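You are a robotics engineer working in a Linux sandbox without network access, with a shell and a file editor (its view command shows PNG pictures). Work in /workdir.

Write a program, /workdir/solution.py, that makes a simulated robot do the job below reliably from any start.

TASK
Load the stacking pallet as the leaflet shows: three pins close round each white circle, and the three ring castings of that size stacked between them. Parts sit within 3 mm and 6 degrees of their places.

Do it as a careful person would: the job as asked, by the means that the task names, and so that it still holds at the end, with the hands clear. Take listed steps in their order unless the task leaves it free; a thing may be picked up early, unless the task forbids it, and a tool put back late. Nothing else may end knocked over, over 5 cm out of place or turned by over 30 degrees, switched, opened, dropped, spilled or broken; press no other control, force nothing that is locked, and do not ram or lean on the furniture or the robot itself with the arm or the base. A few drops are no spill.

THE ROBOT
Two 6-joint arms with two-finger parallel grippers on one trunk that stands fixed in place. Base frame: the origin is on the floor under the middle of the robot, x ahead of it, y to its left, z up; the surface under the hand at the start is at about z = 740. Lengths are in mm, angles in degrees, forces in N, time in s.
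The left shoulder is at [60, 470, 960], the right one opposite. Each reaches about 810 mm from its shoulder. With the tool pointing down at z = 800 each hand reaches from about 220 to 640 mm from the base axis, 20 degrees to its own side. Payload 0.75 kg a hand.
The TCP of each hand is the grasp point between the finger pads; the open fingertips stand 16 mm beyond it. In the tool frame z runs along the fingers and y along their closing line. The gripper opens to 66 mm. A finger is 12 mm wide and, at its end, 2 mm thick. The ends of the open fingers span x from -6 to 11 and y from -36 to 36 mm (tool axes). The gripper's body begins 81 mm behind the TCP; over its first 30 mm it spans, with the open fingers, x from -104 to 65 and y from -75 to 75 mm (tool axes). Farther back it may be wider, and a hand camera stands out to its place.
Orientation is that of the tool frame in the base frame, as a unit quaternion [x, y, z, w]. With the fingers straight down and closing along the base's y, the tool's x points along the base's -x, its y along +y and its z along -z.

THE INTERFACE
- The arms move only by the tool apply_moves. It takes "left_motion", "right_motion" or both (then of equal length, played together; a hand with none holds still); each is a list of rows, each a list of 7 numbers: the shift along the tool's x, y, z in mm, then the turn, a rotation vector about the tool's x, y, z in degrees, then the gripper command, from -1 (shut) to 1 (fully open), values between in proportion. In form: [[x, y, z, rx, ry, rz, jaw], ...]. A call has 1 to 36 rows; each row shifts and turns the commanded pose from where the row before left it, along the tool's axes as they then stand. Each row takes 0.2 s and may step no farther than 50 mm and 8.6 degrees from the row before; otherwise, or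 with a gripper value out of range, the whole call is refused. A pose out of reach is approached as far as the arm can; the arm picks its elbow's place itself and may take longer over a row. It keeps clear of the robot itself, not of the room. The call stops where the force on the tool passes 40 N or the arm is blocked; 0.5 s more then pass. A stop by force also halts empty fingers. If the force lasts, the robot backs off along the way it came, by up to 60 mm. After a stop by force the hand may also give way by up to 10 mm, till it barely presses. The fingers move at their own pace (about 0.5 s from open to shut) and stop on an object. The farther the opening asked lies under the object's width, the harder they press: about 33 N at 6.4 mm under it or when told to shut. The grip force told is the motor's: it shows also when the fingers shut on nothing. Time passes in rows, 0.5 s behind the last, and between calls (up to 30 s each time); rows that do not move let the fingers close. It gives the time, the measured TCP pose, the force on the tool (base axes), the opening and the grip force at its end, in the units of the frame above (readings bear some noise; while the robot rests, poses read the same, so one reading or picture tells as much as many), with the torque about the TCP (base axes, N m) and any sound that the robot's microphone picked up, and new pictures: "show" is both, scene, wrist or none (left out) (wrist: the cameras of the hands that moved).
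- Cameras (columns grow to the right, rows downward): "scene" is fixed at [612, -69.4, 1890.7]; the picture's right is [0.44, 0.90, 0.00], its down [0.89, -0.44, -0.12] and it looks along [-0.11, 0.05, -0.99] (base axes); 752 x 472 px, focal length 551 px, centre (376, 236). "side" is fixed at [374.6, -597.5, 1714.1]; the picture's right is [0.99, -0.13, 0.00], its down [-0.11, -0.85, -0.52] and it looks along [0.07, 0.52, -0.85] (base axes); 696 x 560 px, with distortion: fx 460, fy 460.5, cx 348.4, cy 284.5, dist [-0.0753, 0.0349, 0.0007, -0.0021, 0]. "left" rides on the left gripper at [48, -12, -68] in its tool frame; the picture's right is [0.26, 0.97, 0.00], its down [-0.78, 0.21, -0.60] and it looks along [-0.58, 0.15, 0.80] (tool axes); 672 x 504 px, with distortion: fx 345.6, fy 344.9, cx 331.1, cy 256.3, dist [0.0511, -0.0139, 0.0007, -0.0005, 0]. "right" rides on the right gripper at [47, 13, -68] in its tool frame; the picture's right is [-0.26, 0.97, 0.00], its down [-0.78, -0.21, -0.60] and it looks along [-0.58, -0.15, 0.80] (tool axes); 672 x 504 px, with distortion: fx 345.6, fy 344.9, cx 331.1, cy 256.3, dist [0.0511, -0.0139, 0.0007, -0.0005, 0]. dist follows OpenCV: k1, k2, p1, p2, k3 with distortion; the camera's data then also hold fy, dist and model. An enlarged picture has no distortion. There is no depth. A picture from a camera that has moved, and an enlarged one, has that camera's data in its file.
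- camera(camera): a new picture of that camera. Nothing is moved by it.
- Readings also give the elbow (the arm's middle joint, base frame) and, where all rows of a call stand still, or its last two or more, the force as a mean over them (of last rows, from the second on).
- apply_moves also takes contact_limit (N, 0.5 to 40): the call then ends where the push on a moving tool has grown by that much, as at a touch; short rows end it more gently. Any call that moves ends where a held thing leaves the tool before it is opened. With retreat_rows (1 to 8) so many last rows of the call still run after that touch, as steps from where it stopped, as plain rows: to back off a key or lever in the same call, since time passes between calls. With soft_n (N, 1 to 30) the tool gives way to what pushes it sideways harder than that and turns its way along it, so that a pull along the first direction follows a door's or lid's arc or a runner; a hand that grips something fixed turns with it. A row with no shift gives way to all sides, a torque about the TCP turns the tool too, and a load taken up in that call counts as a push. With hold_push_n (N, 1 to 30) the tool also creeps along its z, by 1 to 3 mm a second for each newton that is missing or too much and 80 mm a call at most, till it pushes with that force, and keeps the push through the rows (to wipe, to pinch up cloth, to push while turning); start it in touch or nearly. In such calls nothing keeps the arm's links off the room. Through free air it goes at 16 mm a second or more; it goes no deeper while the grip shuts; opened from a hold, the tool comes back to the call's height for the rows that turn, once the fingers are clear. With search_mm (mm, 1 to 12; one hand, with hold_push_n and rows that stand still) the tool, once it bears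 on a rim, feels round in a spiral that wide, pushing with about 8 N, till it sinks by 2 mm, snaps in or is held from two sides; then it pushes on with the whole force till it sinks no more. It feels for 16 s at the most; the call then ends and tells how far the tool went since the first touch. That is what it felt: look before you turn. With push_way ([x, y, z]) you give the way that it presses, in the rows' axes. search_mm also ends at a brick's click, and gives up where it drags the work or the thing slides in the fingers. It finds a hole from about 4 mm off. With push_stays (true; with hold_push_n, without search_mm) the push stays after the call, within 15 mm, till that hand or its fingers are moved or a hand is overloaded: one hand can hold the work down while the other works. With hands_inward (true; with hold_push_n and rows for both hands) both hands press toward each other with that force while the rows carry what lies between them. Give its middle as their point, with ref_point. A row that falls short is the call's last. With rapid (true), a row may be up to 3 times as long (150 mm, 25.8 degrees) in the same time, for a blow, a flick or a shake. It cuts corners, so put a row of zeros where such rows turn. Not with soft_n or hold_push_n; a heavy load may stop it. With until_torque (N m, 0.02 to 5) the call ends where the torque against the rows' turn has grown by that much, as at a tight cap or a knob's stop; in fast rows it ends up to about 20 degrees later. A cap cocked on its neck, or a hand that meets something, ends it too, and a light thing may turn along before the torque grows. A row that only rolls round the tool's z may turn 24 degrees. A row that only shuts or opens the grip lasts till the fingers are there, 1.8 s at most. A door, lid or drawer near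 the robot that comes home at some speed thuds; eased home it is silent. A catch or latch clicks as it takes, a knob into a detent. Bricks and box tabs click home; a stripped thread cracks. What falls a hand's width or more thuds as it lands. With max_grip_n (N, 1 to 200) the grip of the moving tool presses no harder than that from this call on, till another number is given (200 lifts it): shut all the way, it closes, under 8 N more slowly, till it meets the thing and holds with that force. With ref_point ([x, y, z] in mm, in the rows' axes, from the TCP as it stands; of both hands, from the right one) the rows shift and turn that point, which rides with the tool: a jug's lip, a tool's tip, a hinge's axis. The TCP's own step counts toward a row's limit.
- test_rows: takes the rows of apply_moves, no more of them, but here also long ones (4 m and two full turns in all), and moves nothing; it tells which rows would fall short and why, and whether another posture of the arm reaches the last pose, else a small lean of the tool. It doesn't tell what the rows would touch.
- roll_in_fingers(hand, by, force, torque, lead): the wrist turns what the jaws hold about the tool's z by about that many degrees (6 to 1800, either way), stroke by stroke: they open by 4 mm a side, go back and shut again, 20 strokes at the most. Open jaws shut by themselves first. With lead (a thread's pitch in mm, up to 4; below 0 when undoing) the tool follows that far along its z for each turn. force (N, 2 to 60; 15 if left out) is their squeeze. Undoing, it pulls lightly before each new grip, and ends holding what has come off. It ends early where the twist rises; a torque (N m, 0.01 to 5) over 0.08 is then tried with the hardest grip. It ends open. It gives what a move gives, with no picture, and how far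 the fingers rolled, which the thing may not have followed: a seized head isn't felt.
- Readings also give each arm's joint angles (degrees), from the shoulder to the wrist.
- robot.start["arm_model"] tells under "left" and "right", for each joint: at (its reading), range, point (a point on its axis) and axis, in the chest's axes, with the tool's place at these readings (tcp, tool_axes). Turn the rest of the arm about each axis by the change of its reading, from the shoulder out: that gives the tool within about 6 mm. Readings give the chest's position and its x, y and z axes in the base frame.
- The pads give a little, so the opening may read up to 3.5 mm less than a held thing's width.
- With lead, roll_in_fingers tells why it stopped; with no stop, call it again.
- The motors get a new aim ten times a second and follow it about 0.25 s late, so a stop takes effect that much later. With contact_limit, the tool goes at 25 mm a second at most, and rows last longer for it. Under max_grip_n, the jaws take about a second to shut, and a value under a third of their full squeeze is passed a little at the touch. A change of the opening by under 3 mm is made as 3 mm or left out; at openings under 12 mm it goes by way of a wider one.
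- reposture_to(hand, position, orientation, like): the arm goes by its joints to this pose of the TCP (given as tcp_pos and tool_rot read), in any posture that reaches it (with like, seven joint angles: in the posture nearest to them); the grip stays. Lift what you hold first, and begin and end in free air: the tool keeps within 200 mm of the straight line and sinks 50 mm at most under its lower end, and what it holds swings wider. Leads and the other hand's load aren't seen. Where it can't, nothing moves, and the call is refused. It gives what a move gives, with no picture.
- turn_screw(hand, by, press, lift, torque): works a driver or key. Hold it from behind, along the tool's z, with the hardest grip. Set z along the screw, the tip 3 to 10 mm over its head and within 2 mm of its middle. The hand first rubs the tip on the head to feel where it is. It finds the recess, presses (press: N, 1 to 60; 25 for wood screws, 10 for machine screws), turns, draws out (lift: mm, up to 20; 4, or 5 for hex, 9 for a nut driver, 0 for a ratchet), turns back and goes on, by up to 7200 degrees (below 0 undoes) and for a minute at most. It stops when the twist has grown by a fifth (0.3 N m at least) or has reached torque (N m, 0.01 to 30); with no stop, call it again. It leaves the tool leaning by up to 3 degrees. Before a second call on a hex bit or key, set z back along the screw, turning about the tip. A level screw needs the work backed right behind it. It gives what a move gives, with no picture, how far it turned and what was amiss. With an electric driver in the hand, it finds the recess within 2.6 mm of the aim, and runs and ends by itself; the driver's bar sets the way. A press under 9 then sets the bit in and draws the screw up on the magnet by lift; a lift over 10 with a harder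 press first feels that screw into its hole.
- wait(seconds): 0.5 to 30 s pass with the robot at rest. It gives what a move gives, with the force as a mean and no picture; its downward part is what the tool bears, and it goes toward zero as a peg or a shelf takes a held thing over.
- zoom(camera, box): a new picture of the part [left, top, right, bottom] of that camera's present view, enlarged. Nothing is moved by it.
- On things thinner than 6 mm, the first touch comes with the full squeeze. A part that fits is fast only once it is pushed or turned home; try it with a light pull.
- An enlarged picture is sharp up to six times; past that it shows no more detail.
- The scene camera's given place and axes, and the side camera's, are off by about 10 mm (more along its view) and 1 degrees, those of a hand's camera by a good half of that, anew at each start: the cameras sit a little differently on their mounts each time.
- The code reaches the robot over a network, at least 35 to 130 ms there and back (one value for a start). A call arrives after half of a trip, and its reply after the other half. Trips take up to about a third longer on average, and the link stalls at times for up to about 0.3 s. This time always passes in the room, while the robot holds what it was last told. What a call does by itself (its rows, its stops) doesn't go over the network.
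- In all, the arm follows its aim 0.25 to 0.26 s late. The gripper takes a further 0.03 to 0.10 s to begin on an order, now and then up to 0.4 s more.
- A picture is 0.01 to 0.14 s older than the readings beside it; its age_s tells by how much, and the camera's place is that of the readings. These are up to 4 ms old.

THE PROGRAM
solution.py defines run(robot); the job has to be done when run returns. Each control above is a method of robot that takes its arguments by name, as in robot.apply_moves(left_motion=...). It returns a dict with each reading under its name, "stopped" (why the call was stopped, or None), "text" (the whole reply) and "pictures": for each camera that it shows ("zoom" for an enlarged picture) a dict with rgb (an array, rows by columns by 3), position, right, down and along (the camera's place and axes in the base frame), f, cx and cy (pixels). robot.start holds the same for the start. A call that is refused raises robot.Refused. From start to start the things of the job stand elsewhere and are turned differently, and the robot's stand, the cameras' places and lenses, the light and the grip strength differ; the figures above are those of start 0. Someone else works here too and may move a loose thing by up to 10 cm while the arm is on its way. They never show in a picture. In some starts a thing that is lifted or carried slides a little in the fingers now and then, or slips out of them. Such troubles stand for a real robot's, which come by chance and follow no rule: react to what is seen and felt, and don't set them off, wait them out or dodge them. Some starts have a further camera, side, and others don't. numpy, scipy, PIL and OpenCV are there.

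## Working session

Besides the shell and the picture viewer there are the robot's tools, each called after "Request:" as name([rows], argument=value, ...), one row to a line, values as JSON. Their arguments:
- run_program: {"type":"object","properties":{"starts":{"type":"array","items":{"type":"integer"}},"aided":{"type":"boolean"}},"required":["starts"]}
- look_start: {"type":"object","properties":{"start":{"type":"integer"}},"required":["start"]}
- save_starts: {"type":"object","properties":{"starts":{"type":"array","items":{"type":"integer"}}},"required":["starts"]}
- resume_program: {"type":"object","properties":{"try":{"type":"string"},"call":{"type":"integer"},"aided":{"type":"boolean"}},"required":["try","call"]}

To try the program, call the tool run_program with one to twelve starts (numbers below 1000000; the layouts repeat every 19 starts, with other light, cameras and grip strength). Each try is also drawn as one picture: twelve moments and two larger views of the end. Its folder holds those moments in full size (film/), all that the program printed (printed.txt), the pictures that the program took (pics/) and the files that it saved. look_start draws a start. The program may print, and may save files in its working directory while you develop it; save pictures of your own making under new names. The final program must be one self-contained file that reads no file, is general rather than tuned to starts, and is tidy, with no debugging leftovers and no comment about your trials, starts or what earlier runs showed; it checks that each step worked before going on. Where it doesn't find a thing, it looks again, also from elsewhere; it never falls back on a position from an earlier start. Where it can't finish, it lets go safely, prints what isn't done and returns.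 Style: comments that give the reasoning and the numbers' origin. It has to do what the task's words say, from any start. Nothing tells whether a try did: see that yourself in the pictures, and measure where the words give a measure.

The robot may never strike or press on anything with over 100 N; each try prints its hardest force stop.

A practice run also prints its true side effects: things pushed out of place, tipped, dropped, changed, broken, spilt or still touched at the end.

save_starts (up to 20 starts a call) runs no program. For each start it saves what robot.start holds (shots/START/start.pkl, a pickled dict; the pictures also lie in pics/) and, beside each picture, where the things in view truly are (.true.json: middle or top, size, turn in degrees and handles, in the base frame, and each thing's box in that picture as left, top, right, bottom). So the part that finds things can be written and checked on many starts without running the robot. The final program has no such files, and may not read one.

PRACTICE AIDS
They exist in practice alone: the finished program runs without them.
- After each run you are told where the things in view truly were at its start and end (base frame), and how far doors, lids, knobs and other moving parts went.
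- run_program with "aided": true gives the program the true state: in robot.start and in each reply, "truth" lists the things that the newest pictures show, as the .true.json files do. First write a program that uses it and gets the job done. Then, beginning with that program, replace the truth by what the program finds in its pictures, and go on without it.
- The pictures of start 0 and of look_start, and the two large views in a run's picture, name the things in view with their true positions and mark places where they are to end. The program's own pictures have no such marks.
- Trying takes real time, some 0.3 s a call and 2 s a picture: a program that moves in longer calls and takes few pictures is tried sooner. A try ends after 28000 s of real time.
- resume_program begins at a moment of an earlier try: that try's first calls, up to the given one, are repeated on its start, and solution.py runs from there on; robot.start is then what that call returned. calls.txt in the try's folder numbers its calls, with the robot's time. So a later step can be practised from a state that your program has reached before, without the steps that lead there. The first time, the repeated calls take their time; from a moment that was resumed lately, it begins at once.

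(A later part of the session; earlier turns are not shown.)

Request:
run_program(starts=[14], aided=true)

```text
start 14: the program ran to its end; ended at 0 s after 3 calls; force stops 0; side effects: none; picture: runs/002_start14/film.png
truly, at the start (base frame, mm): locating pin middle [390.0, -203.0, 781.0], turned -107.0 degrees; locating pin middle [377.0, -245.0, 781.0], turned -107.0 degrees; locating pin middle [365.0, -287.0, 781.0], turned -107.0 degrees; locating pin middle [432.0, -215.0, 781.0], turned -107.0 degrees; locating pin middle [419.0, -257.0, 781.0], turned -107.0 degrees; locating pin middle [407.0, -300.0, 781.0], turned -107.0 degrees; locating pin middle [474.0, -228.0, 781.0], turned -107.0 degrees; locating pin middle [462.0, -270.0, 781.0], turned -107.0 degrees; locating pin middle [449.0, -312.0, 781.0], turned -107.0 degrees; large ring casting middle [337.0, 224.0, 748.0], turned -71.0 degrees; large ring casting middle [574.0, 407.0, 748.0], turned -60.0 degrees; large ring casting middle [474.0, -405.0, 748.0], turned -11.0 degrees; medium ring casting middle [362.0, 360.0, 748.0], turned -94.0 degrees; medium ring casting middle [464.0, 300.0, 748.0], turned -89.0 degrees; medium ring casting middle [651.0, -413.0, 748.0], turned -25.0 degrees; small ring casting middle [709.0, 377.0, 748.0], turned -115.0 degrees
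truly, at the end (base frame, mm): locating pin middle [390.0, -203.0, 781.0], turned -107.0 degrees; locating pin middle [377.0, -245.0, 781.0], turned -107.0 degrees; locating pin middle [365.0, -287.0, 781.0], turned -107.0 degrees; locating pin middle [432.0, -215.0, 781.0], turned -107.0 degrees; locating pin middle [419.0, -257.0, 781.0], turned -107.0 degrees; locating pin middle [407.0, -300.0, 781.0], turned -107.0 degrees; locating pin middle [474.0, -228.0, 781.0], turned -107.0 degrees; locating pin middle [462.0, -270.0, 781.0], turned -107.0 degrees; locating pin middle [449.0, -312.0, 781.0], turned -107.0 degrees; large ring casting middle [337.0, 224.0, 748.0], turned -71.0 degrees; large ring casting middle [574.0, 407.0, 748.0], turned -60.0 degrees; large ring casting middle [474.0, -405.0, 748.0], turned -11.0 degrees; medium ring casting middle [362.0, 360.0, 748.0], turned -94.0 degrees; medium ring casting middle [464.0, 300.0, 748.0], turned -89.0 degrees; medium ring casting middle [651.0, -413.0, 748.0], turned -25.0 degrees; small ring casting middle [709.0, 377.0, 748.0], turned -115.0 degrees
locating pin', 'centre': [462.0, -270.0, 781.0], 'size': [14.0, 14.0, 71.0], 'yaw': -107.0, 'tilt': 0, 'foot_top_z': [746.0, 817.0]}, {'name': 'locating pin', 'centre': [449.0, -312.0, 781.0], 'size': [14.0, 14.0, 71.0], 'yaw': -107.0, 'tilt': 0, 'foot_top_z': [746.0, 817.0]}, {'name': 'large ring casting', 'centre': [337.0, 224.0, 748.0], 'size': [84.0, 84.0, 16.0], 'yaw': -71.0, 'tilt': 0, 'foot_top_z': [740.0, 756.0]}, {'name': 'large ring casting', 'centre': [574.0, 407.0, 748.0], 'size': [84.0, 84.0, 16.0], 'yaw': -60.0, 'tilt': 0, 'foot_top_z': [740.0, 756.0]}, {'name': 'large ring casting', 'centre': [474.0, -405.0, 748.0], 'size': [84.0, 84.0,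 16.0], 'yaw': -11.0, 'tilt': 0, 'foot_top_z': [740.0, 756.0]}, {'name': 'medium ring casting', 'centre': [362.0, 360.0, 748.0], 'size': [72.0, 72.0, 16.0], 'yaw': -94.0, 'tilt': 0, 'foot_top_z': [740.0, 756.0]}, {'name': 'medium ring casting', 'centre': [464.0, 300.0, 748.0], 'size': [72.0, 72.0, 16.0], 'yaw': -89.0, 'tilt': 0, 'foot_top_z': [740.0, 756.0]}, {'name': 'medium ring casting', 'centre': [651.0, -413.0, 748.0], 'size': [72.0, 72.0, 16.0], 'yaw': -25.0, 'tilt': 0, 'foot_top_z': [740.0, 756.0]}, {'name': 'small ring casting', 'centre': [709.0, 377.0, 748.0], 'size': [60.0, 60.0, 16.0], 'yaw': -115.0, 'tilt': 0, 'foot_top_z': [740.0, 756.0]}]
{'position': array([  48.3,  389.9, 2155.3]), 'right': array([-0.6937, -0.7202,  0.    ]), 'down': array([-0.6654,  0.6409, -0.3826]), 'along': array([ 0.2756, -0.2654, -0.9239]), 'f': 1530.2, 'cx': 697.0, 'cy': 486.2, 'age_s': 0.129, 'rgb': (472, 752, 3)} 2.36 times; it has an f, cx and cy of its own ['stopped', 'text', '2.36 times; it has an f, cx and cy of its own', 'truth', 'pictures']
{'position': array([  48.3,  389.9, 2155.3]), 'right': array([-0.6937, -0.7202,  0.    ]), 'down': array([-0.6654,  0.6409, -0.3826]), 'along': array([ 0.2756, -0.2654, -0.9239]), 'f': 2550.4, 'cx': 763.4, 'cy': 888.9, 'age_s': 0.095, 'rgb': (472, 752, 3)} 3.93 times; it has an f, cx and cy of its own ['stopped', 'text', '3.93 times; it has an f, cx and cy of its own', 'truth', 'pictures']
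{'position': array([  48.3,  389.9, 2155.3]), 'right': array([-0.6937, -0.7202,  0.    ]), 'down': array([-0.6654,  0.6409, -0.3826]), 'along': array([ 0.2756, -0.2654, -0.9239]), 'f': 2661.3, 'cx': 1129.1, 'cy': 517.1, 'age_s': 0.118, 'rgb': (472, 752, 3)} 4.10 times; it has an f, cx and cy of its own ['stopped', 'text', '4.10 times; it has an f, cx and cy of its own', 'truth', 'pictures']
```

```bash
cd /workdir; ls -R runs/002_start14 | head -40; cat runs/002_start14/calls.txt; head -c 600 runs/002_start14/printed.txt; python3 -c "
import cv2,numpy as np,glob
f=sorted(glob.glob('runs/002_start14/pics/*zoom*.png'))
a=[cv2.imread(x) for x in f]
cv2.imwrite('v/a.png',cv2.resize(np.vstack(a[1:]),None,fx=1.5,fy=1.5,interpolation=cv2.INTER_CUBIC))"
```

```text
runs/002_start14:
calls.txt
film
film.png
pics
printed.txt
solution.py

runs/002_start14/film:
00_0s.png
01_0s.png
02_0s.png
03_0s.png
04_0s.png
05_0s.png
06_0s.png
07_0s.png
08_0s.png
09_0s.png
10_0s.png
11_0s.png

runs/002_start14/pics:
000_left.json
000_left.png
000_right.json
000_right.png
000_scene.json
000_scene.png
000_side.json
000_side.png
001_zoom.json
001_zoom.png
002_zoom.json
002_zoom.png
003_zoom.json
003_zoom.png
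1 0.1 s zoom
2 0.2 s zoom
3 0.3 s zoom
['Refused', 'start']
[{'name': 'locating pin', 'centre': [390.0, -203.0, 781.0], 'size': [14.0, 14.0, 71.0], 'yaw': -107.0, 'tilt': 0, 'foot_top_z': [746.0, 817.0]}, {'name': 'locating pin', 'centre': [377.0, -245.0, 781.0], 'size': [14.0, 14.0, 71.0], 'yaw': -107.0, 'tilt': 0, 'foot_top_z': [746.0, 817.0]}, {'name': 'locating pin', 'centre': [365.0, -287.0, 781.0], 'size': [14.0, 14.0, 71.0], 'yaw': -107.0, 'tilt': 0, 'foot_top_z': [746.0, 817.0]}, {'name': 'locating pin', 'centre': [432.0, -215.0, 781.0], 'size': [14.0, 14.0, 71.0], 'yaw': -107.0, 'tilt': 0, 'foot_top_z': [746.0, 817.0]}, {'
```

View /workdir/v/a.png

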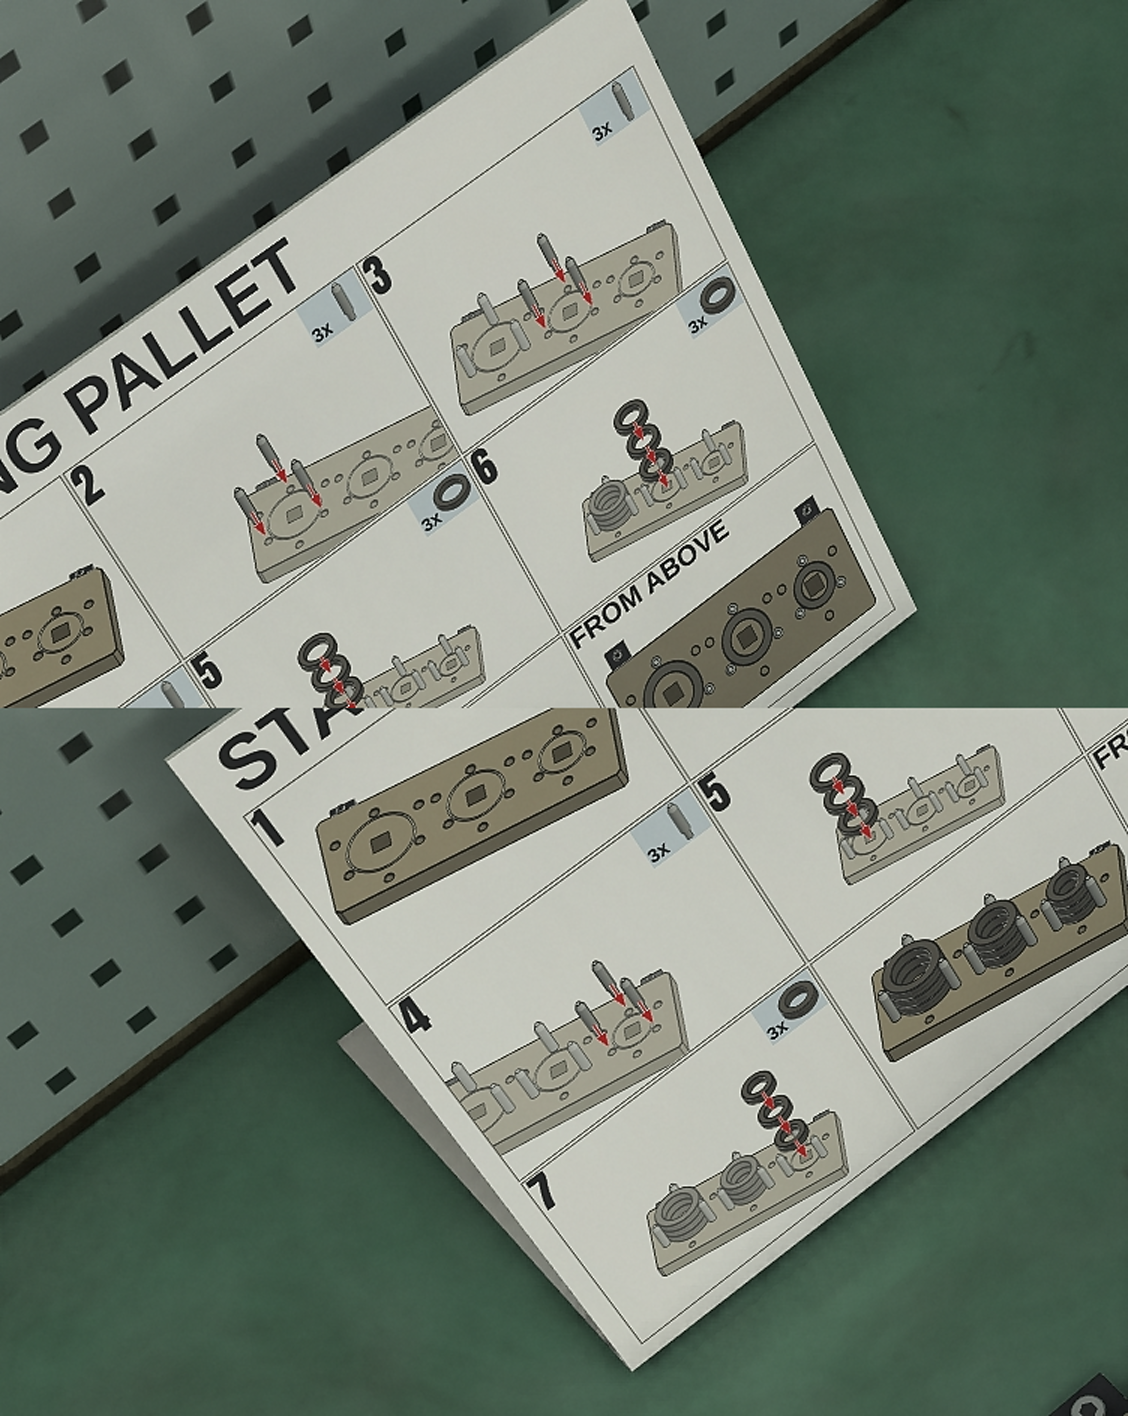

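```bash
cd /workdir; cat > solution.py <<'EOF'
import numpy as np, cv2
def run(robot):
    for box in [[280,240,500,378],[290,255,410,330],[385,255,505,330],[205,215,305,290]]:
        r=robot.zoom(camera='scene',box=box)
    r=robot.zoom(camera='right',box=[400,0,672,200])
    r=robot.camera(camera='side')
    print(r['text'])
EOF
```

```text
(no output)
```

Request:
run_program(starts=[2])

```text
start 2: the program ran to its end; ended at 0 s after 6 calls; force stops 0; side effects: none; picture: runs/003_start2/film.png
truly, at the start (base frame, mm): locating pin middle [347.0, -207.0, 781.0], turned -94.0 degrees; locating pin middle [344.0, -251.0, 781.0], turned -94.0 degrees; locating pin middle [341.0, -295.0, 781.0], turned -94.0 degrees; locating pin middle [391.0, -210.0, 781.0], turned -94.0 degrees; locating pin middle [388.0, -254.0, 781.0], turned -94.0 degrees; locating pin middle [385.0, -298.0, 781.0], turned -94.0 degrees; locating pin middle [435.0, -213.0, 781.0], turned -94.0 degrees; locating pin middle [432.0, -257.0, 781.0], turned -94.0 degrees; locating pin middle [429.0, -301.0, 781.0], turned -94.0 degrees; large ring casting middle [350.0, 234.0, 748.0], turned -67.0 degrees; large ring casting middle [589.0, 408.0, 748.0], turned 7.0 degrees; large ring casting middle [356.0, -442.0, 748.0], turned -62.0 degrees; medium ring casting middle [352.0, 382.0, 748.0], turned -80.0 degrees; medium ring casting middle [489.0, 239.0, 748.0], turned -52.0 degrees; medium ring casting middle [617.0, -410.0, 748.0], turned 1.0 degrees; small ring casting middle [704.0, 394.0, 748.0], turned -64.0 degrees
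truly, at the end (base frame, mm): locating pin middle [347.0, -207.0, 781.0], turned -94.0 degrees; locating pin middle [344.0, -251.0, 781.0], turned -94.0 degrees; locating pin middle [341.0, -295.0, 781.0], turned -94.0 degrees; locating pin middle [391.0, -210.0, 781.0], turned -94.0 degrees; locating pin middle [388.0, -254.0, 781.0], turned -94.0 degrees; locating pin middle [385.0, -298.0, 781.0], turned -94.0 degrees; locating pin middle [435.0, -213.0, 781.0], turned -94.0 degrees; locating pin middle [432.0, -257.0, 781.0], turned -94.0 degrees; locating pin middle [429.0, -301.0, 781.0], turned -94.0 degrees; large ring casting middle [350.0, 234.0, 748.0], turned -67.0 degrees; large ring casting middle [589.0, 408.0, 748.0], turned 7.0 degrees; large ring casting middle [356.0, -442.0, 748.0], turned -62.0 degrees; medium ring casting middle [352.0, 382.0, 748.0], turned -80.0 degrees; medium ring casting middle [489.0, 239.0, 748.0], turned -52.0 degrees; medium ring casting middle [617.0, -410.0, 748.0], turned 1.0 degrees; small ring casting middle [704.0, 394.0, 748.0], turned -64.0 degrees
taken
```

```bash
cd /workdir; python3 -c "
import cv2,numpy as np,glob
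f=sorted(glob.glob('runs/003_start2/pics/*zoom*.png'))
a=[cv2.imread(x) for x in f]
print([x.shape for x in a])
cv2.imwrite('v/a.png',np.vstack([np.hstack(a[0:2]),np.hstack(a[2:4])]))
cv2.imwrite('v/b.png',a[4])"
```

```text
[(472, 752, 3), (472, 752, 3), (472, 752, 3), (472, 752, 3), (506, 672, 3)]
```

View /workdir/v/a.png

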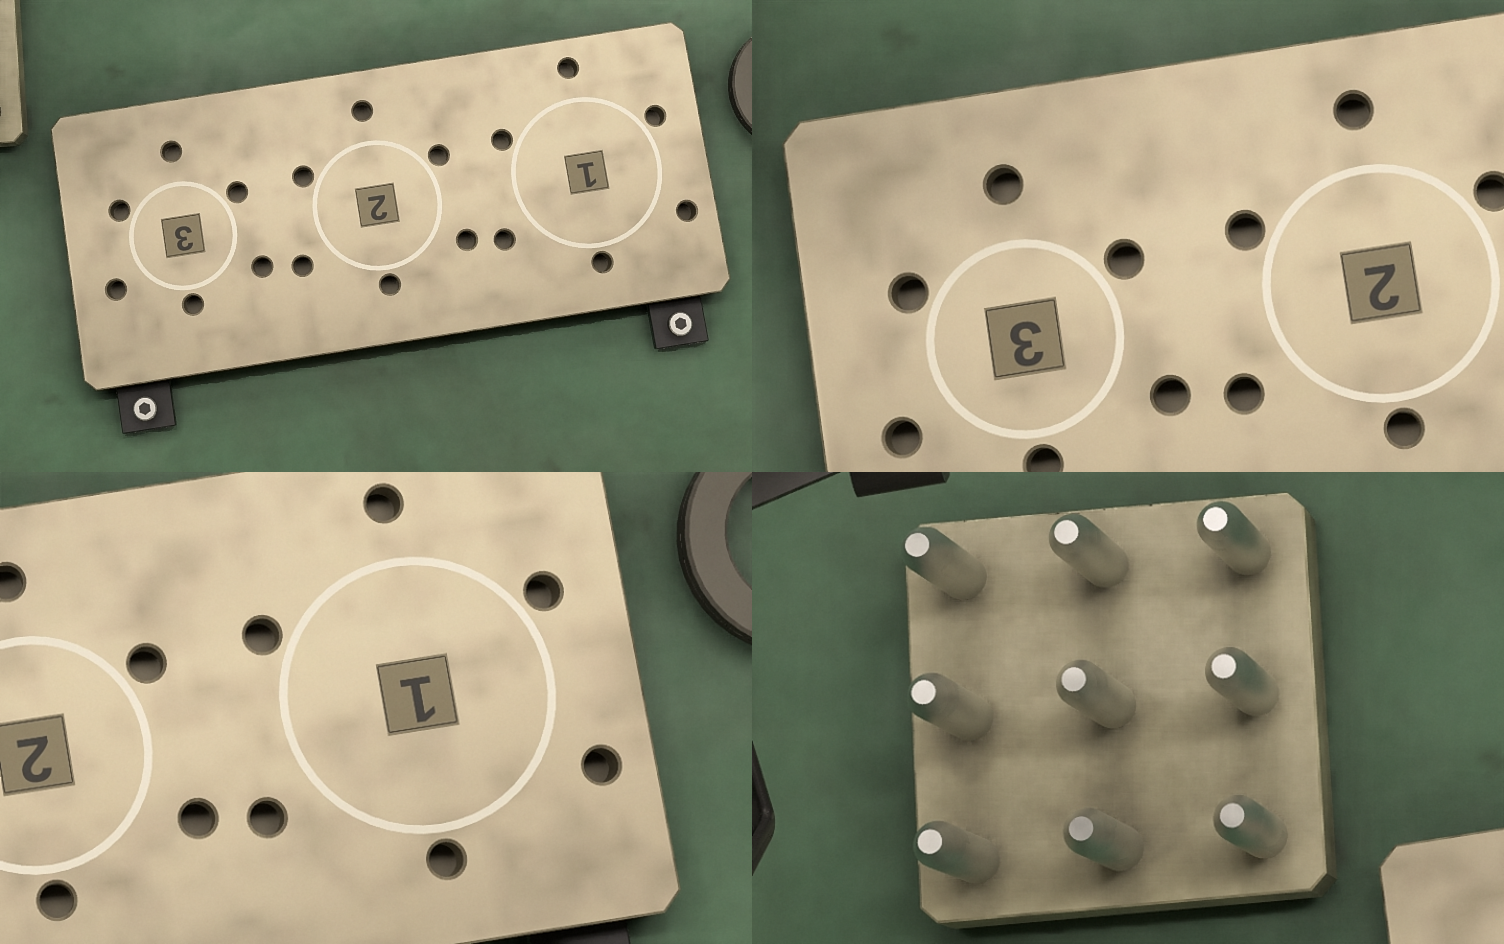

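View /workdir/v/b.png

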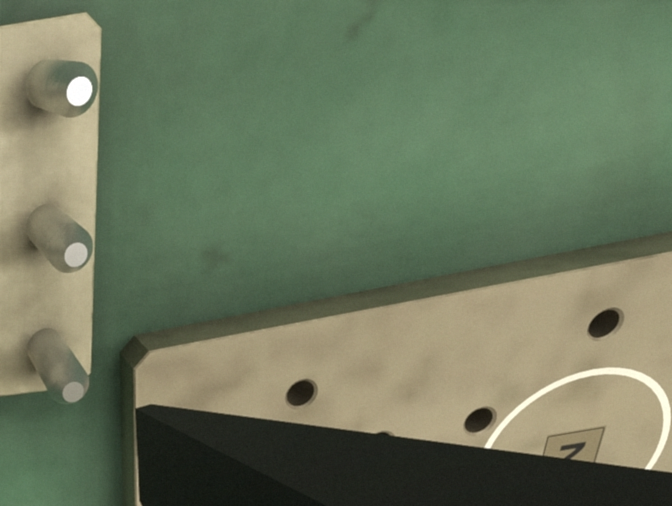

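View /workdir/runs/003_start2/film.png

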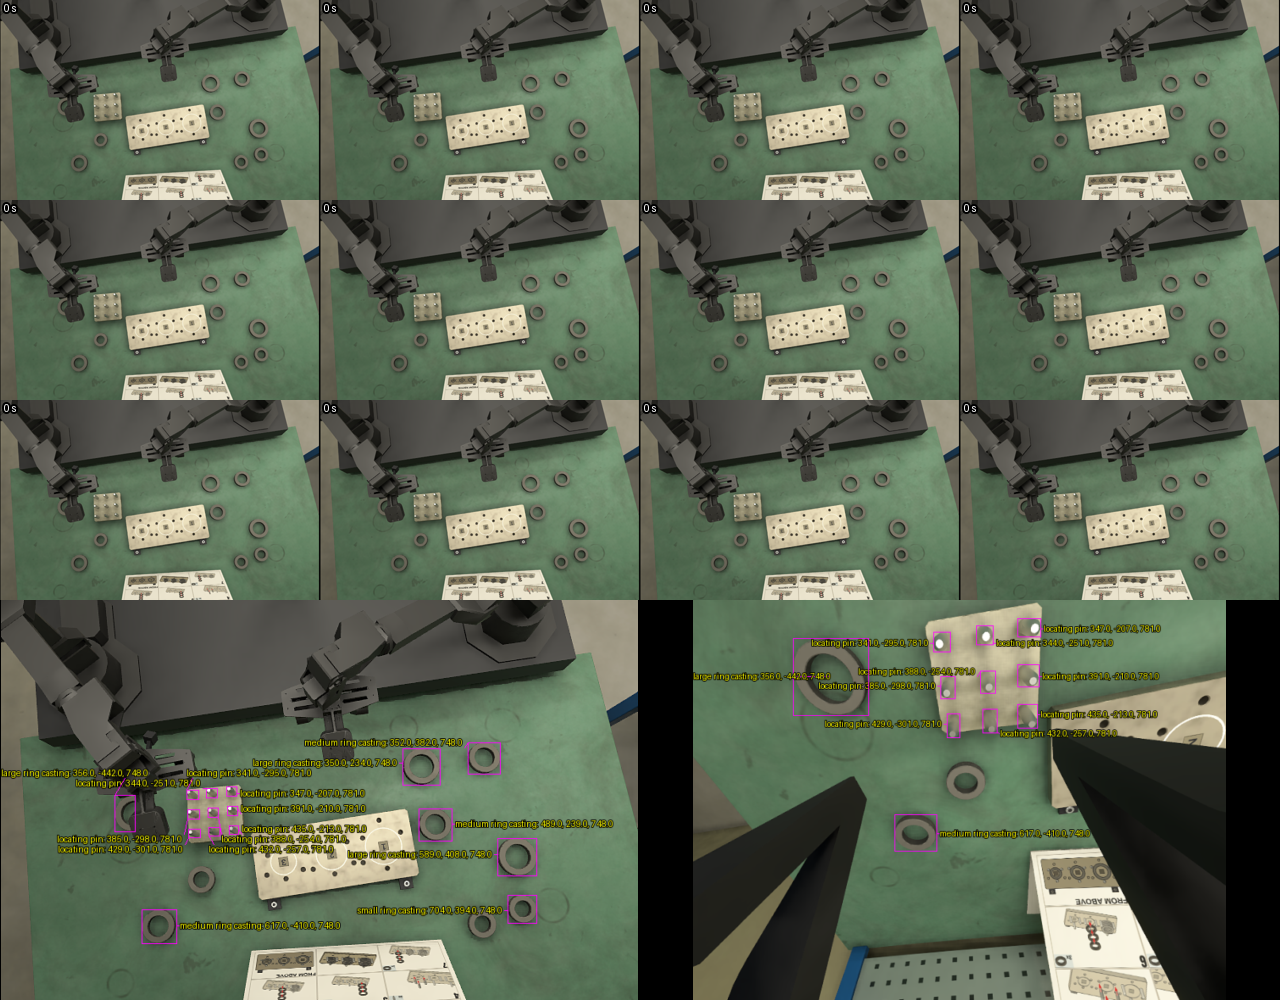

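```bash
cd /workdir; cat > /tmp/a.py <<'EOF'
import pickle,numpy as np
from scipy.spatial.transform import Rotation as Ro
np.set_printoptions(precision=2,suppress=True,linewidth=200)
for i in range(19):
    s=pickle.load(open(f'shots/{i}/start.pkl','rb'))
    o=f'{i} '
    for h in ('left','right'):
        p=s['pictures'][h]; R=Ro.from_quat(s[h+'_tool_rot']).as_matrix(); t=np.array(s[h+'_tcp_pos'])
        o+=f"{h[0]} {(R.T@(p['position']-t)).round()} {R.T@p['along']} f{p['f']:.0f} "
    p=s['pictures']['scene']
    print(o,p['rgb'].shape[:2],s['pictures']['left']['rgb'].shape[:2],p['position'].round(),p['f'],'dist' in p,'side' in s['pictures'], s['chest position'], s['arm_model']['left']['point'][1])
EOF
python3 /tmp/a.py
```

```text
0 l [ 48. -13. -68.] [-0.58  0.15  0.8 ] f346 r [ 48.  13. -69.] [-0.58 -0.15  0.8 ] f346  (472, 752) (504, 672) [ 612.  -69. 1891.] 551.4 False True [-0.0, 0.0, 959.9] [60.0, 470.0, 0.0]
1 l [ 48. -13. -68.] [-0.58  0.15  0.8 ] f346 r [ 48.  13. -69.] [-0.58 -0.15  0.8 ] f346  (472, 752) (504, 672) [ 167.  213. 1853.] 558.4 False True [-0.1, -0.0, 960.0] [60.0, 470.0, 0.0]
2 l [ 47. -11. -68.] [-0.58  0.15  0.8 ] f346 r [ 47.  13. -69.] [-0.58 -0.16  0.8 ] f346  (472, 752) (504, 672) [ 579.  -36. 1889.] 591.6 False True [0.0, 0.1, 960.0] [60.0, 470.0, 0.0]
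3 l [ 48. -12. -68.] [-0.58  0.15  0.8 ] f346 r [ 48.  13. -69.] [-0.58 -0.15  0.8 ] f346  (472, 752) (504, 672) [ 204.  114. 1853.] 545.4 False True [-0.2, -0.1, 960.0] [60.0, 470.0, 0.0]
4 l [ 48. -13. -68.] [-0.58  0.15  0.8 ] f346 r [ 48.  12. -69.] [-0.58 -0.15  0.8 ] f346  (472, 752) (504, 672) [ 160.   43. 1909.] 549.5 False True [-0.0, 0.3, 959.9] [60.0, 470.0, 0.0]
5 l [ 47. -11. -68.] [-0.58  0.15  0.8 ] f346 r [ 47.  13. -69.] [-0.58 -0.15  0.8 ] f346  (472, 752) (504, 672) [ 152.  359. 2202.] 648.4 False True [0.2, -0.0, 960.0] [60.0, 470.0, 0.0]
6 l [ 48. -14. -68.] [-0.58  0.15  0.8 ] f346 r [ 48.  12. -69.] [-0.58 -0.15  0.8 ] f346  (472, 752) (504, 672) [ 153.  159. 1824.] 648.4 False True [-0.1, 0.0, 960.2] [60.0, 470.0, 0.0]
7 l [ 46. -13. -68.] [-0.58  0.15  0.8 ] f346 r [ 47.  12. -69.] [-0.58 -0.15  0.8 ] f346  (472, 752) (504, 672) [ 287.  114. 1850.] 545.7 False True [-0.2, -0.2, 959.9] [60.0, 470.0, 0.0]
8 l [ 47. -12. -68.] [-0.58  0.15  0.8 ] f346 r [ 47.  12. -69.] [-0.58 -0.15  0.8 ] f346  (472, 752) (504, 672) [ 544.  400. 2202.] 610.0 False True [-0.1, 0.1, 960.0] [60.0, 470.0, 0.0]
9 l [ 47. -12. -68.] [-0.58  0.15  0.8 ] f346 r [ 47.  12. -68.] [-0.58 -0.15  0.8 ] f346  (472, 752) (504, 672) [ 146.  104. 1880.] 648.4 False True [-0.1, 0.2, 960.0] [60.0, 470.0, 0.0]
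10 l [ 46. -12. -68.] [-0.57  0.15  0.8 ] f346 r [ 47.  12. -69.] [-0.58 -0.15  0.8 ] f346  (472, 752) (504, 672) [ 270.  349. 1842.] 422.7 False True [0.2, -0.1, 959.9] [60.0, 470.0, 0.0]
11 l [ 47. -13. -68.] [-0.58  0.15  0.8 ] f346 r [ 48.  12. -69.] [-0.58 -0.15  0.8 ] f346  (472, 752) (504, 672) [ 125.  266. 1875.] 607.3 False True [-0.0, 0.1, 960.0] [60.0, 470.0, 0.0]
12 l [ 49. -12. -68.] [-0.58  0.15  0.8 ] f346 r [ 48.  14. -69.] [-0.58 -0.15  0.8 ] f346  (472, 752) (504, 672) [  90.  212. 2184.] 626.9 False True [-0.0, -0.1, 960.0] [60.0, 470.0, 0.0]
13 l [ 49. -12. -68.] [-0.58  0.15  0.8 ] f346 r [ 48.  13. -69.] [-0.58 -0.15  0.8 ] f346  (472, 752) (504, 672) [ 261.   62. 1866.] 544.5 False True [-0.1, 0.0, 960.1] [60.0, 470.0, 0.0]
14 l [ 48. -12. -68.] [-0.58  0.15  0.8 ] f346 r [ 47.  13. -69.] [-0.58 -0.15  0.8 ] f346  (472, 752) (504, 672) [  48.  390. 2155.] 648.4 False True [0.1, 0.0, 959.8] [60.0, 470.0, 0.0]
15 l [ 47. -12. -67.] [-0.57  0.15  0.8 ] f346 r [ 48.  13. -69.] [-0.58 -0.15  0.8 ] f346  (472, 752) (504, 672) [ 499.   64. 1865.] 456.2 False True [-0.0, 0.0, 960.0] [60.0, 470.0, 0.0]
16 l [ 47. -12. -68.] [-0.58  0.15  0.8 ] f346 r [ 47.  12. -69.] [-0.58 -0.15  0.8 ] f346  (472, 752) (504, 672) [  49. -217. 2178.] 648.4 False True [0.0, -0.0, 960.1] [60.0, 470.0, 0.0]
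17 l [ 47. -14. -68.] [-0.58  0.15  0.8 ] f346 r [ 48.  12. -69.] [-0.58 -0.15  0.8 ] f346  (472, 752) (504, 672) [ 310.  206. 1840.] 503.4 False True [-0.2, 0.1, 960.1] [60.0, 470.0, 0.0]
18 l [ 48. -13. -68.] [-0.58  0.15  0.8 ] f346 r [ 48.  13. -69.] [-0.58 -0.15  0.8 ] f346  (472, 752) (504, 672) [ 207.  256. 1824.] 552.1 False True [-0.0, 0.0, 960.0] [60.0, 470.0, 0.0]
```

```bash
cd /workdir; cat > dev.py <<'EOF'
import json,cv2,numpy as np,pickle
np.set_printoptions(precision=2,suppress=True,linewidth=200)
def load(path):
    p=json.load(open(path[:-4]+'.json'))
    for k in ('position','right','down','along','dist'):
        if k in p: p[k]=np.array(p[k],float)
    p['rgb']=cv2.imread(path)[:,:,::-1].copy()
    return p
def back(p,uv,z):
    uv=np.atleast_2d(uv).astype(float)
    d=p['along']+np.outer((uv[:,0]-p['cx'])/p['f'],p['right'])+np.outer((uv[:,1]-p['cy'])/p.get('fy',p['f']),p['down'])
    return p['position']+d*((z-p['position'][2])/d[:,2])[:,None]
EOF
cat > /tmp/a.py <<'EOF'
import sys; sys.path.insert(0,'/workdir')
from dev import *
p=load('runs/003_start2/pics/001_zoom.png')
g=cv2.cvtColor(p['rgb'],cv2.COLOR_RGB2GRAY)
m=(g<150).astype(np.uint8)
cs,_=cv2.findContours(m,cv2.RETR_LIST,cv2.CHAIN_APPROX_NONE)
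H=[]
for c in cs:
    a=cv2.contourArea(c)
    if 250<a<500:
        P=back(p,c[:,0],762)[:,:2]; e=cv2.fitEllipse(P.astype(np.float32))
        if e[1][0]/e[1][1]>.9: H.append([*e[0],*e[1]])
H=np.array(H); print(len(H))
c=H[:,:2].mean(0)
from scipy.optimize import least_squares
cen=back(p,[[586,172],[377,205],[183,236]],762)[:,:2]
u=(cen[0]-cen[2]); u/=np.linalg.norm(u); v=np.array([u[1],-u[0]])
print(cen,u)
for h in H:
    d=h[:2]-cen; k=np.argmin(np.linalg.norm(d,axis=1)); 
    print(k,np.array([(h[:2]-cen[1])@v,(h[:2]-cen[1])@u]),np.linalg.norm(d[k]).round(1),np.degrees(np.arctan2(d[k]@u,d[k]@v)).round(1),h[2:])
print((cen-cen[1])@np.array([v,u]).T)
C=back(p,[[60,118],[52,129],[671,23],[683,30],[729,278],[721,291],[96,389],[85,381],[145,408],[680,324]],762)[:,:2]
print((C-cen[1])@np.array([v,u]).T)
C=back(p,[[511.5,174],[515.5,174],[658,170],[662,170],[313,208],[442,202],[129,238],[237,233]],762)[:,:2]
print((C-cen[1])@np.array([v,u]).T)
EOF
python3 /tmp/a.py
```

```text
20
[[ 529.21  118.4 ]
 [ 526.81    0.7 ]
 [ 524.79 -108.05]] [0.02 1.  ]
2 [  89.13 -143.19] 95.5 -21.1 [12.06 12.15]
0 [ 89.9  154.28] 96.9 22.1 [12.18 12.41]
2 [  37.69 -109.  ] 37.6 -0.4 [11.83 11.93]
2 [  23.03 -149.71] 46.9 -60.8 [11.87 11.93]
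1 [43.86 -0.19] 43.9 -0.2 [11.83 11.95]
1 [ 26.29 -46.15] 53.1 -60.3 [11.68 11.84]
2 [ 23.21 -68.18] 46.7 60.3 [11.8  11.85]
0 [ 50.1  117.75] 50.0 0.0 [11.78 12.01]
1 [26.4  45.87] 52.9 60.1 [11.68 11.92]
0 [29.42 66.57] 59.0 -60.2 [11.77 11.93]
0 [ 29.66 169.06] 59.2 60.1 [11.76 11.85]
2 [ -19.53 -141.83] 38.5 -120.7 [11.81 11.86]
2 [-19.44 -75.84] 38.3 120.7 [11.66 11.76]
1 [-22.4  -38.23] 44.3 -120.4 [11.6  11.81]
1 [-22.23  38.23] 44.2 120.2 [11.72 11.84]
2 [ -47.39 -108.75] 47.5 180.0 [11.89 12.02]
0 [-25.15  74.36] 50.2 -120.2 [11.63 11.84]
0 [-25.   161.27] 50.3 120.0 [11.67 11.79]
1 [-53.32  -0.03] 53.3 -180.0 [11.75 11.87]
0 [-59.11 117.82] 59.2 179.9 [11.63 11.76]
[[   0.1   117.73]
 [   0.      0.  ]
 [   0.1  -108.77]]
[[ -75.38 -167.14]
 [ -69.98 -172.38]
 [ -74.82  179.7 ]
 [ -69.86  185.64]
 [  69.87  185.37]
 [  76.15  179.69]
 [  74.9  -167.8 ]
 [  69.71 -173.15]
 [  89.17 -142.78]
 [  90.26  154.08]]
[[  -5.27   76.62]
 [  -4.92   78.81]
 [   5.26  157.48]
 [   5.61  159.68]
 [  -3.9   -35.32]
 [   3.99   35.89]
 [  -3.47 -138.44]
 [   3.14  -79.01]]
```

```bash
cd /workdir; cat > solution.py <<'EOF'
import numpy as np, cv2
from scipy.spatial.transform import Rotation as Ro
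np.set_printoptions(precision=1,suppress=True,linewidth=200)
SH={'left':np.array([60,470.]),'right':np.array([60,-470.])}
def toolR(head,tilt):
    return Ro.from_euler('z',head,degrees=True)*Ro.from_euler('y',180-tilt,degrees=True)
def rows(p0,R0,p1,R1,jaw,step=35,turn=7):
    rv=(R0.inv()*R1).as_rotvec()
    n=int(max(1,np.ceil(np.linalg.norm(p1-p0)/step),np.ceil(np.degrees(np.linalg.norm(rv))/turn)))
    out=[]
    for i in range(n):
        R=R0*Ro.from_rotvec(rv*i/n)
        out.append([*R.inv().apply((p1-p0)/n),*np.degrees(rv/n),jaw])
    return [[float(x) for x in r] for r in out]
def run(robot):
    cmd={h:(np.array(robot.start[h+'_tcp_pos']),Ro.from_quat(robot.start[h+'_tool_rot'])) for h in SH}
    def go(h,p,R=None,jaw=1,show=None,tag='',**kw):
        p=np.array(p,float); R=cmd[h][1] if R is None else R
        a={h+'_motion':rows(*cmd[h],p,R,jaw)}
        if show: a['show']=show
        r=robot.apply_moves(**a,**kw); cmd[h]=(p,R)
        print(tag,h,r['time'],'cmd',p,'err',r[h+'_tcp_pos']-p,np.degrees((Ro.from_quat(r[h+'_tool_rot'])*R.inv()).as_rotvec()),'F',r[h+'_contact_force'],r[h+'_opening'],r[h+'_joint angles'],r['stopped'])
        return r
    r=go('left',[250,470,1037]); print(r['text'])
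    go('right',[440,-110,900],toolR(45,30),show='both',tag='A')
    for i in range(3): go('right',cmd['right'][0],tag='zero')
    for d in ([1,0,0],)*6+([-1,0,0],)*6+([0,1,0],)*6+([0,-1,0],)*6+([0,0,1],)*6+([0,0,-1],)*6:
        go('right',cmd['right'][0]+d,tag=str(d))
    go('right',[490,-110,840],toolR(45,30),show='both',tag='B')
    go('right',[490,-110,840],toolR(45,15),show='wrist',tag='C',jaw=-0.55)
    go('right',[490,-110,840],toolR(45,0),show='wrist',tag='D',jaw=-1)
    go('right',[520,0,840],toolR(45,30),show='wrist',tag='E')
    go('right',[520,100,860],toolR(50,45),show='wrist',tag='F')
    go('right',[450,-60,860],toolR(0,20),show='wrist',tag='G')
    go('right',[450,-100,900],toolR(90,20),show='wrist',tag='H')
EOF
```

```text
(no output)
```

Request:
run_program(starts=[2])

```text
start 2: the program ran to its end; ended at 47 s after 48 calls; force stops 0; side effects: none; picture: runs/004_start2/film.png
truly, at the start (base frame, mm): locating pin middle [347.0, -207.0, 781.0], turned -94.0 degrees; locating pin middle [344.0, -251.0, 781.0], turned -94.0 degrees; locating pin middle [341.0, -295.0, 781.0], turned -94.0 degrees; locating pin middle [391.0, -210.0, 781.0], turned -94.0 degrees; locating pin middle [388.0, -254.0, 781.0], turned -94.0 degrees; locating pin middle [385.0, -298.0, 781.0], turned -94.0 degrees; locating pin middle [435.0, -213.0, 781.0], turned -94.0 degrees; locating pin middle [432.0, -257.0, 781.0], turned -94.0 degrees; locating pin middle [429.0, -301.0, 781.0], turned -94.0 degrees; large ring casting middle [350.0, 234.0, 748.0], turned -67.0 degrees; large ring casting middle [589.0, 408.0, 748.0], turned 7.0 degrees; large ring casting middle [356.0, -442.0, 748.0], turned -62.0 degrees; medium ring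 casting middle [352.0, 382.0, 748.0], turned -80.0 degrees; medium ring casting middle [489.0, 239.0, 748.0], turned -52.0 degrees; medium ring casting middle [617.0, -410.0, 748.0], turned 1.0 degrees; small ring casting middle [704.0, 394.0, 748.0], turned -64.0 degrees
truly, at the end (base frame, mm): locating pin middle [347.0, -207.0, 781.0], turned -94.0 degrees; locating pin middle [344.0, -251.0, 781.0], turned -94.0 degrees; locating pin middle [341.0, -295.0, 781.0], turned -94.0 degrees; locating pin middle [391.0, -210.0, 781.0], turned -94.0 degrees; locating pin middle [388.0, -254.0, 781.0], turned -94.0 degrees; locating pin middle [385.0, -298.0, 781.0], turned -94.0 degrees; locating pin middle [435.0, -213.0, 781.0], turned -94.0 degrees; locating pin middle [432.0, -257.0, 781.0], turned -94.0 degrees; locating pin middle [429.0, -301.0, 781.0], turned -94.0 degrees; large ring casting middle [350.0, 234.0, 748.0], turned -67.0 degrees; large ring casting middle [589.0, 408.0, 748.0], turned 7.0 degrees; large ring casting middle [356.0, -442.0, 748.0], turned -62.0 degrees; medium ring casting middle [352.0, 382.0, 748.0], turned -80.0 degrees; medium ring casting middle [489.0, 239.0, 748.0], turned -52.0 degrees; medium ring casting middle [617.0, -410.0, 748.0], turned 1.0 degrees; small ring casting middle [704.0, 394.0, 748.0], turned -64.0 degrees
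 0.9 -6.2] [-0.7  0.2 -0. ] F [3.3, 4.4, -1.2] 66.0 [43.4, 21.3, 0.0, 98.1, 0.9, 31.4, -2.4] None
[0, 0, 1] right 29.1 cmd [ 440. -110.  904.] err [-1.   0.3 -7.4] [-0.8  0.3 -0. ] F [1.3, 2.5, -3.2] 66.0 [43.4, 21.3, 0.0, 98.1, 0.9, 31.6, -2.4] None
[0, 0, 1] right 29.9 cmd [ 440. -110.  905.] err [-1.5 -0.2 -8.7] [-0.9  0.4 -0. ] F [1.2, 1.4, -2.1] 66.0 [43.4, 21.2, 0.0, 98.1, 0.9, 31.8, -2.4] None
[0, 0, 1] right 30.6 cmd [ 440. -110.  906.] err [-1.9 -0.4 -9.6] [-1.1  0.6 -0.1] F [0.9, 2.2, -2.5] 66.0 [43.4, 21.2, 0.0, 98.1, 0.9, 31.9, -2.4] None
[0, 0, -1] right 31.4 cmd [ 440. -110.  905.] err [-1.8 -0.4 -8.5] [-1.1  0.6 -0.1] F [1.9, 3.1, -1.9] 66.0 [43.4, 21.2, 0.0, 98.1, 0.9, 31.9, -2.4] None
[0, 0, -1] right 32.2 cmd [ 440. -110.  904.] err [-1.5 -0.3 -7.2] [-1.   0.5 -0. ] F [2.5, 3.1, -0.9] 66.0 [43.4, 21.2, 0.0, 98.1, 0.9, 31.8, -2.4] None
[0, 0, -1] right 32.9 cmd [ 440. -110.  903.] err [-1.3  0.  -6.1] [-1.   0.5 -0. ] F [1.3, 2.5, -0.9] 66.0 [43.4, 21.2, 0.0, 98.1, 0.9, 31.7, -2.4] None
[0, 0, -1] right 33.7 cmd [ 440. -110.  902.] err [-0.8  0.4 -4.7] [-0.7  0.2 -0. ] F [0.9, 1.5, -0.7] 66.0 [43.3, 21.2, 0.0, 98.1, 0.9, 31.5, -2.5] None
[0, 0, -1] right 34.4 cmd [ 440. -110.  901.] err [-0.4  0.6 -3.5] [-0.7  0.1  0. ] F [1.6, 2.1, -0.2] 66.0 [43.3, 21.2, 0.0, 98.1, 0.9, 31.4, -2.5] None
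[0, 0, -1] right 35.2 cmd [ 440. -110.  900.] err [ 0.3  1.  -2.2] [-0.5 -0.1  0. ] F [1.1, 2.7, -0.1] 66.0 [43.3, 21.2, 0.0, 98.1, 0.9, 31.1, -2.5] None
B right 36.3 cmd [ 490. -110.  840.] err [-2.4 -1.3  0. ] [-0.7  0.1  0. ] F [-5.6, -3.8, 1.2] 66.0 [39.0, 32.5, 0.0, 91.3, 5.8, 27.1, -10.6] None
C right 37.6 cmd [ 490. -110.  840.] err [ 1.2 -3.4  0.4] [-0.3  0.2  0. ] F [-6.4, -4.7, 0.9] 15.0 [39.1, 39.1, 0.0, 74.9, 1.8, 51.6, -7.0] None
D right 38.8 cmd [ 490. -110.  840.] err [ 1.7 -2.7 -0.4] [-0.4 -0.  -0.2] F [-8.0, -6.6, 0.4] 0.0 [39.7, 50.3, 0.0, 52.5, -0.3, 77.4, -5.1] None
E right 40.4 cmd [520.   0. 840.] err [ 3.2 -0.3  4.6] [-0.3 -0.1  0.2] F [1.0, 0.8, 2.4] 66.0 [45.5, 51.5, 0.0, 54.4, -0.6, 44.2, 0.6] None
F right 41.5 cmd [520. 100. 860.] err [ 0.4 -2.4 -4.9] [-1.1  0.1  0.2] F [-7.8, -11.0, 1.6] 66.0 [51.3, 63.5, 0.0, 34.6, -1.9, 37.9, 1.8] None
G right 43.7 cmd [450. -60. 860.] err [  0.3   1.4 -12.2] [-1.3  0.3  0.6] F [6.2, 8.2, -1.9] 66.0 [52.1, 42.1, 0.0, 68.7, -18.9, 59.0, 59.6] None
H right 46.9 cmd [ 450. -100.  900.] err [-1.5 -1.2 -2.7] [-0.5  0.1 -0.1] F [-6.0, -3.8, 0.6] 66.0 [37.9, 31.9, 0.0, 77.1, 17.6, 60.1, -59.4] None
```

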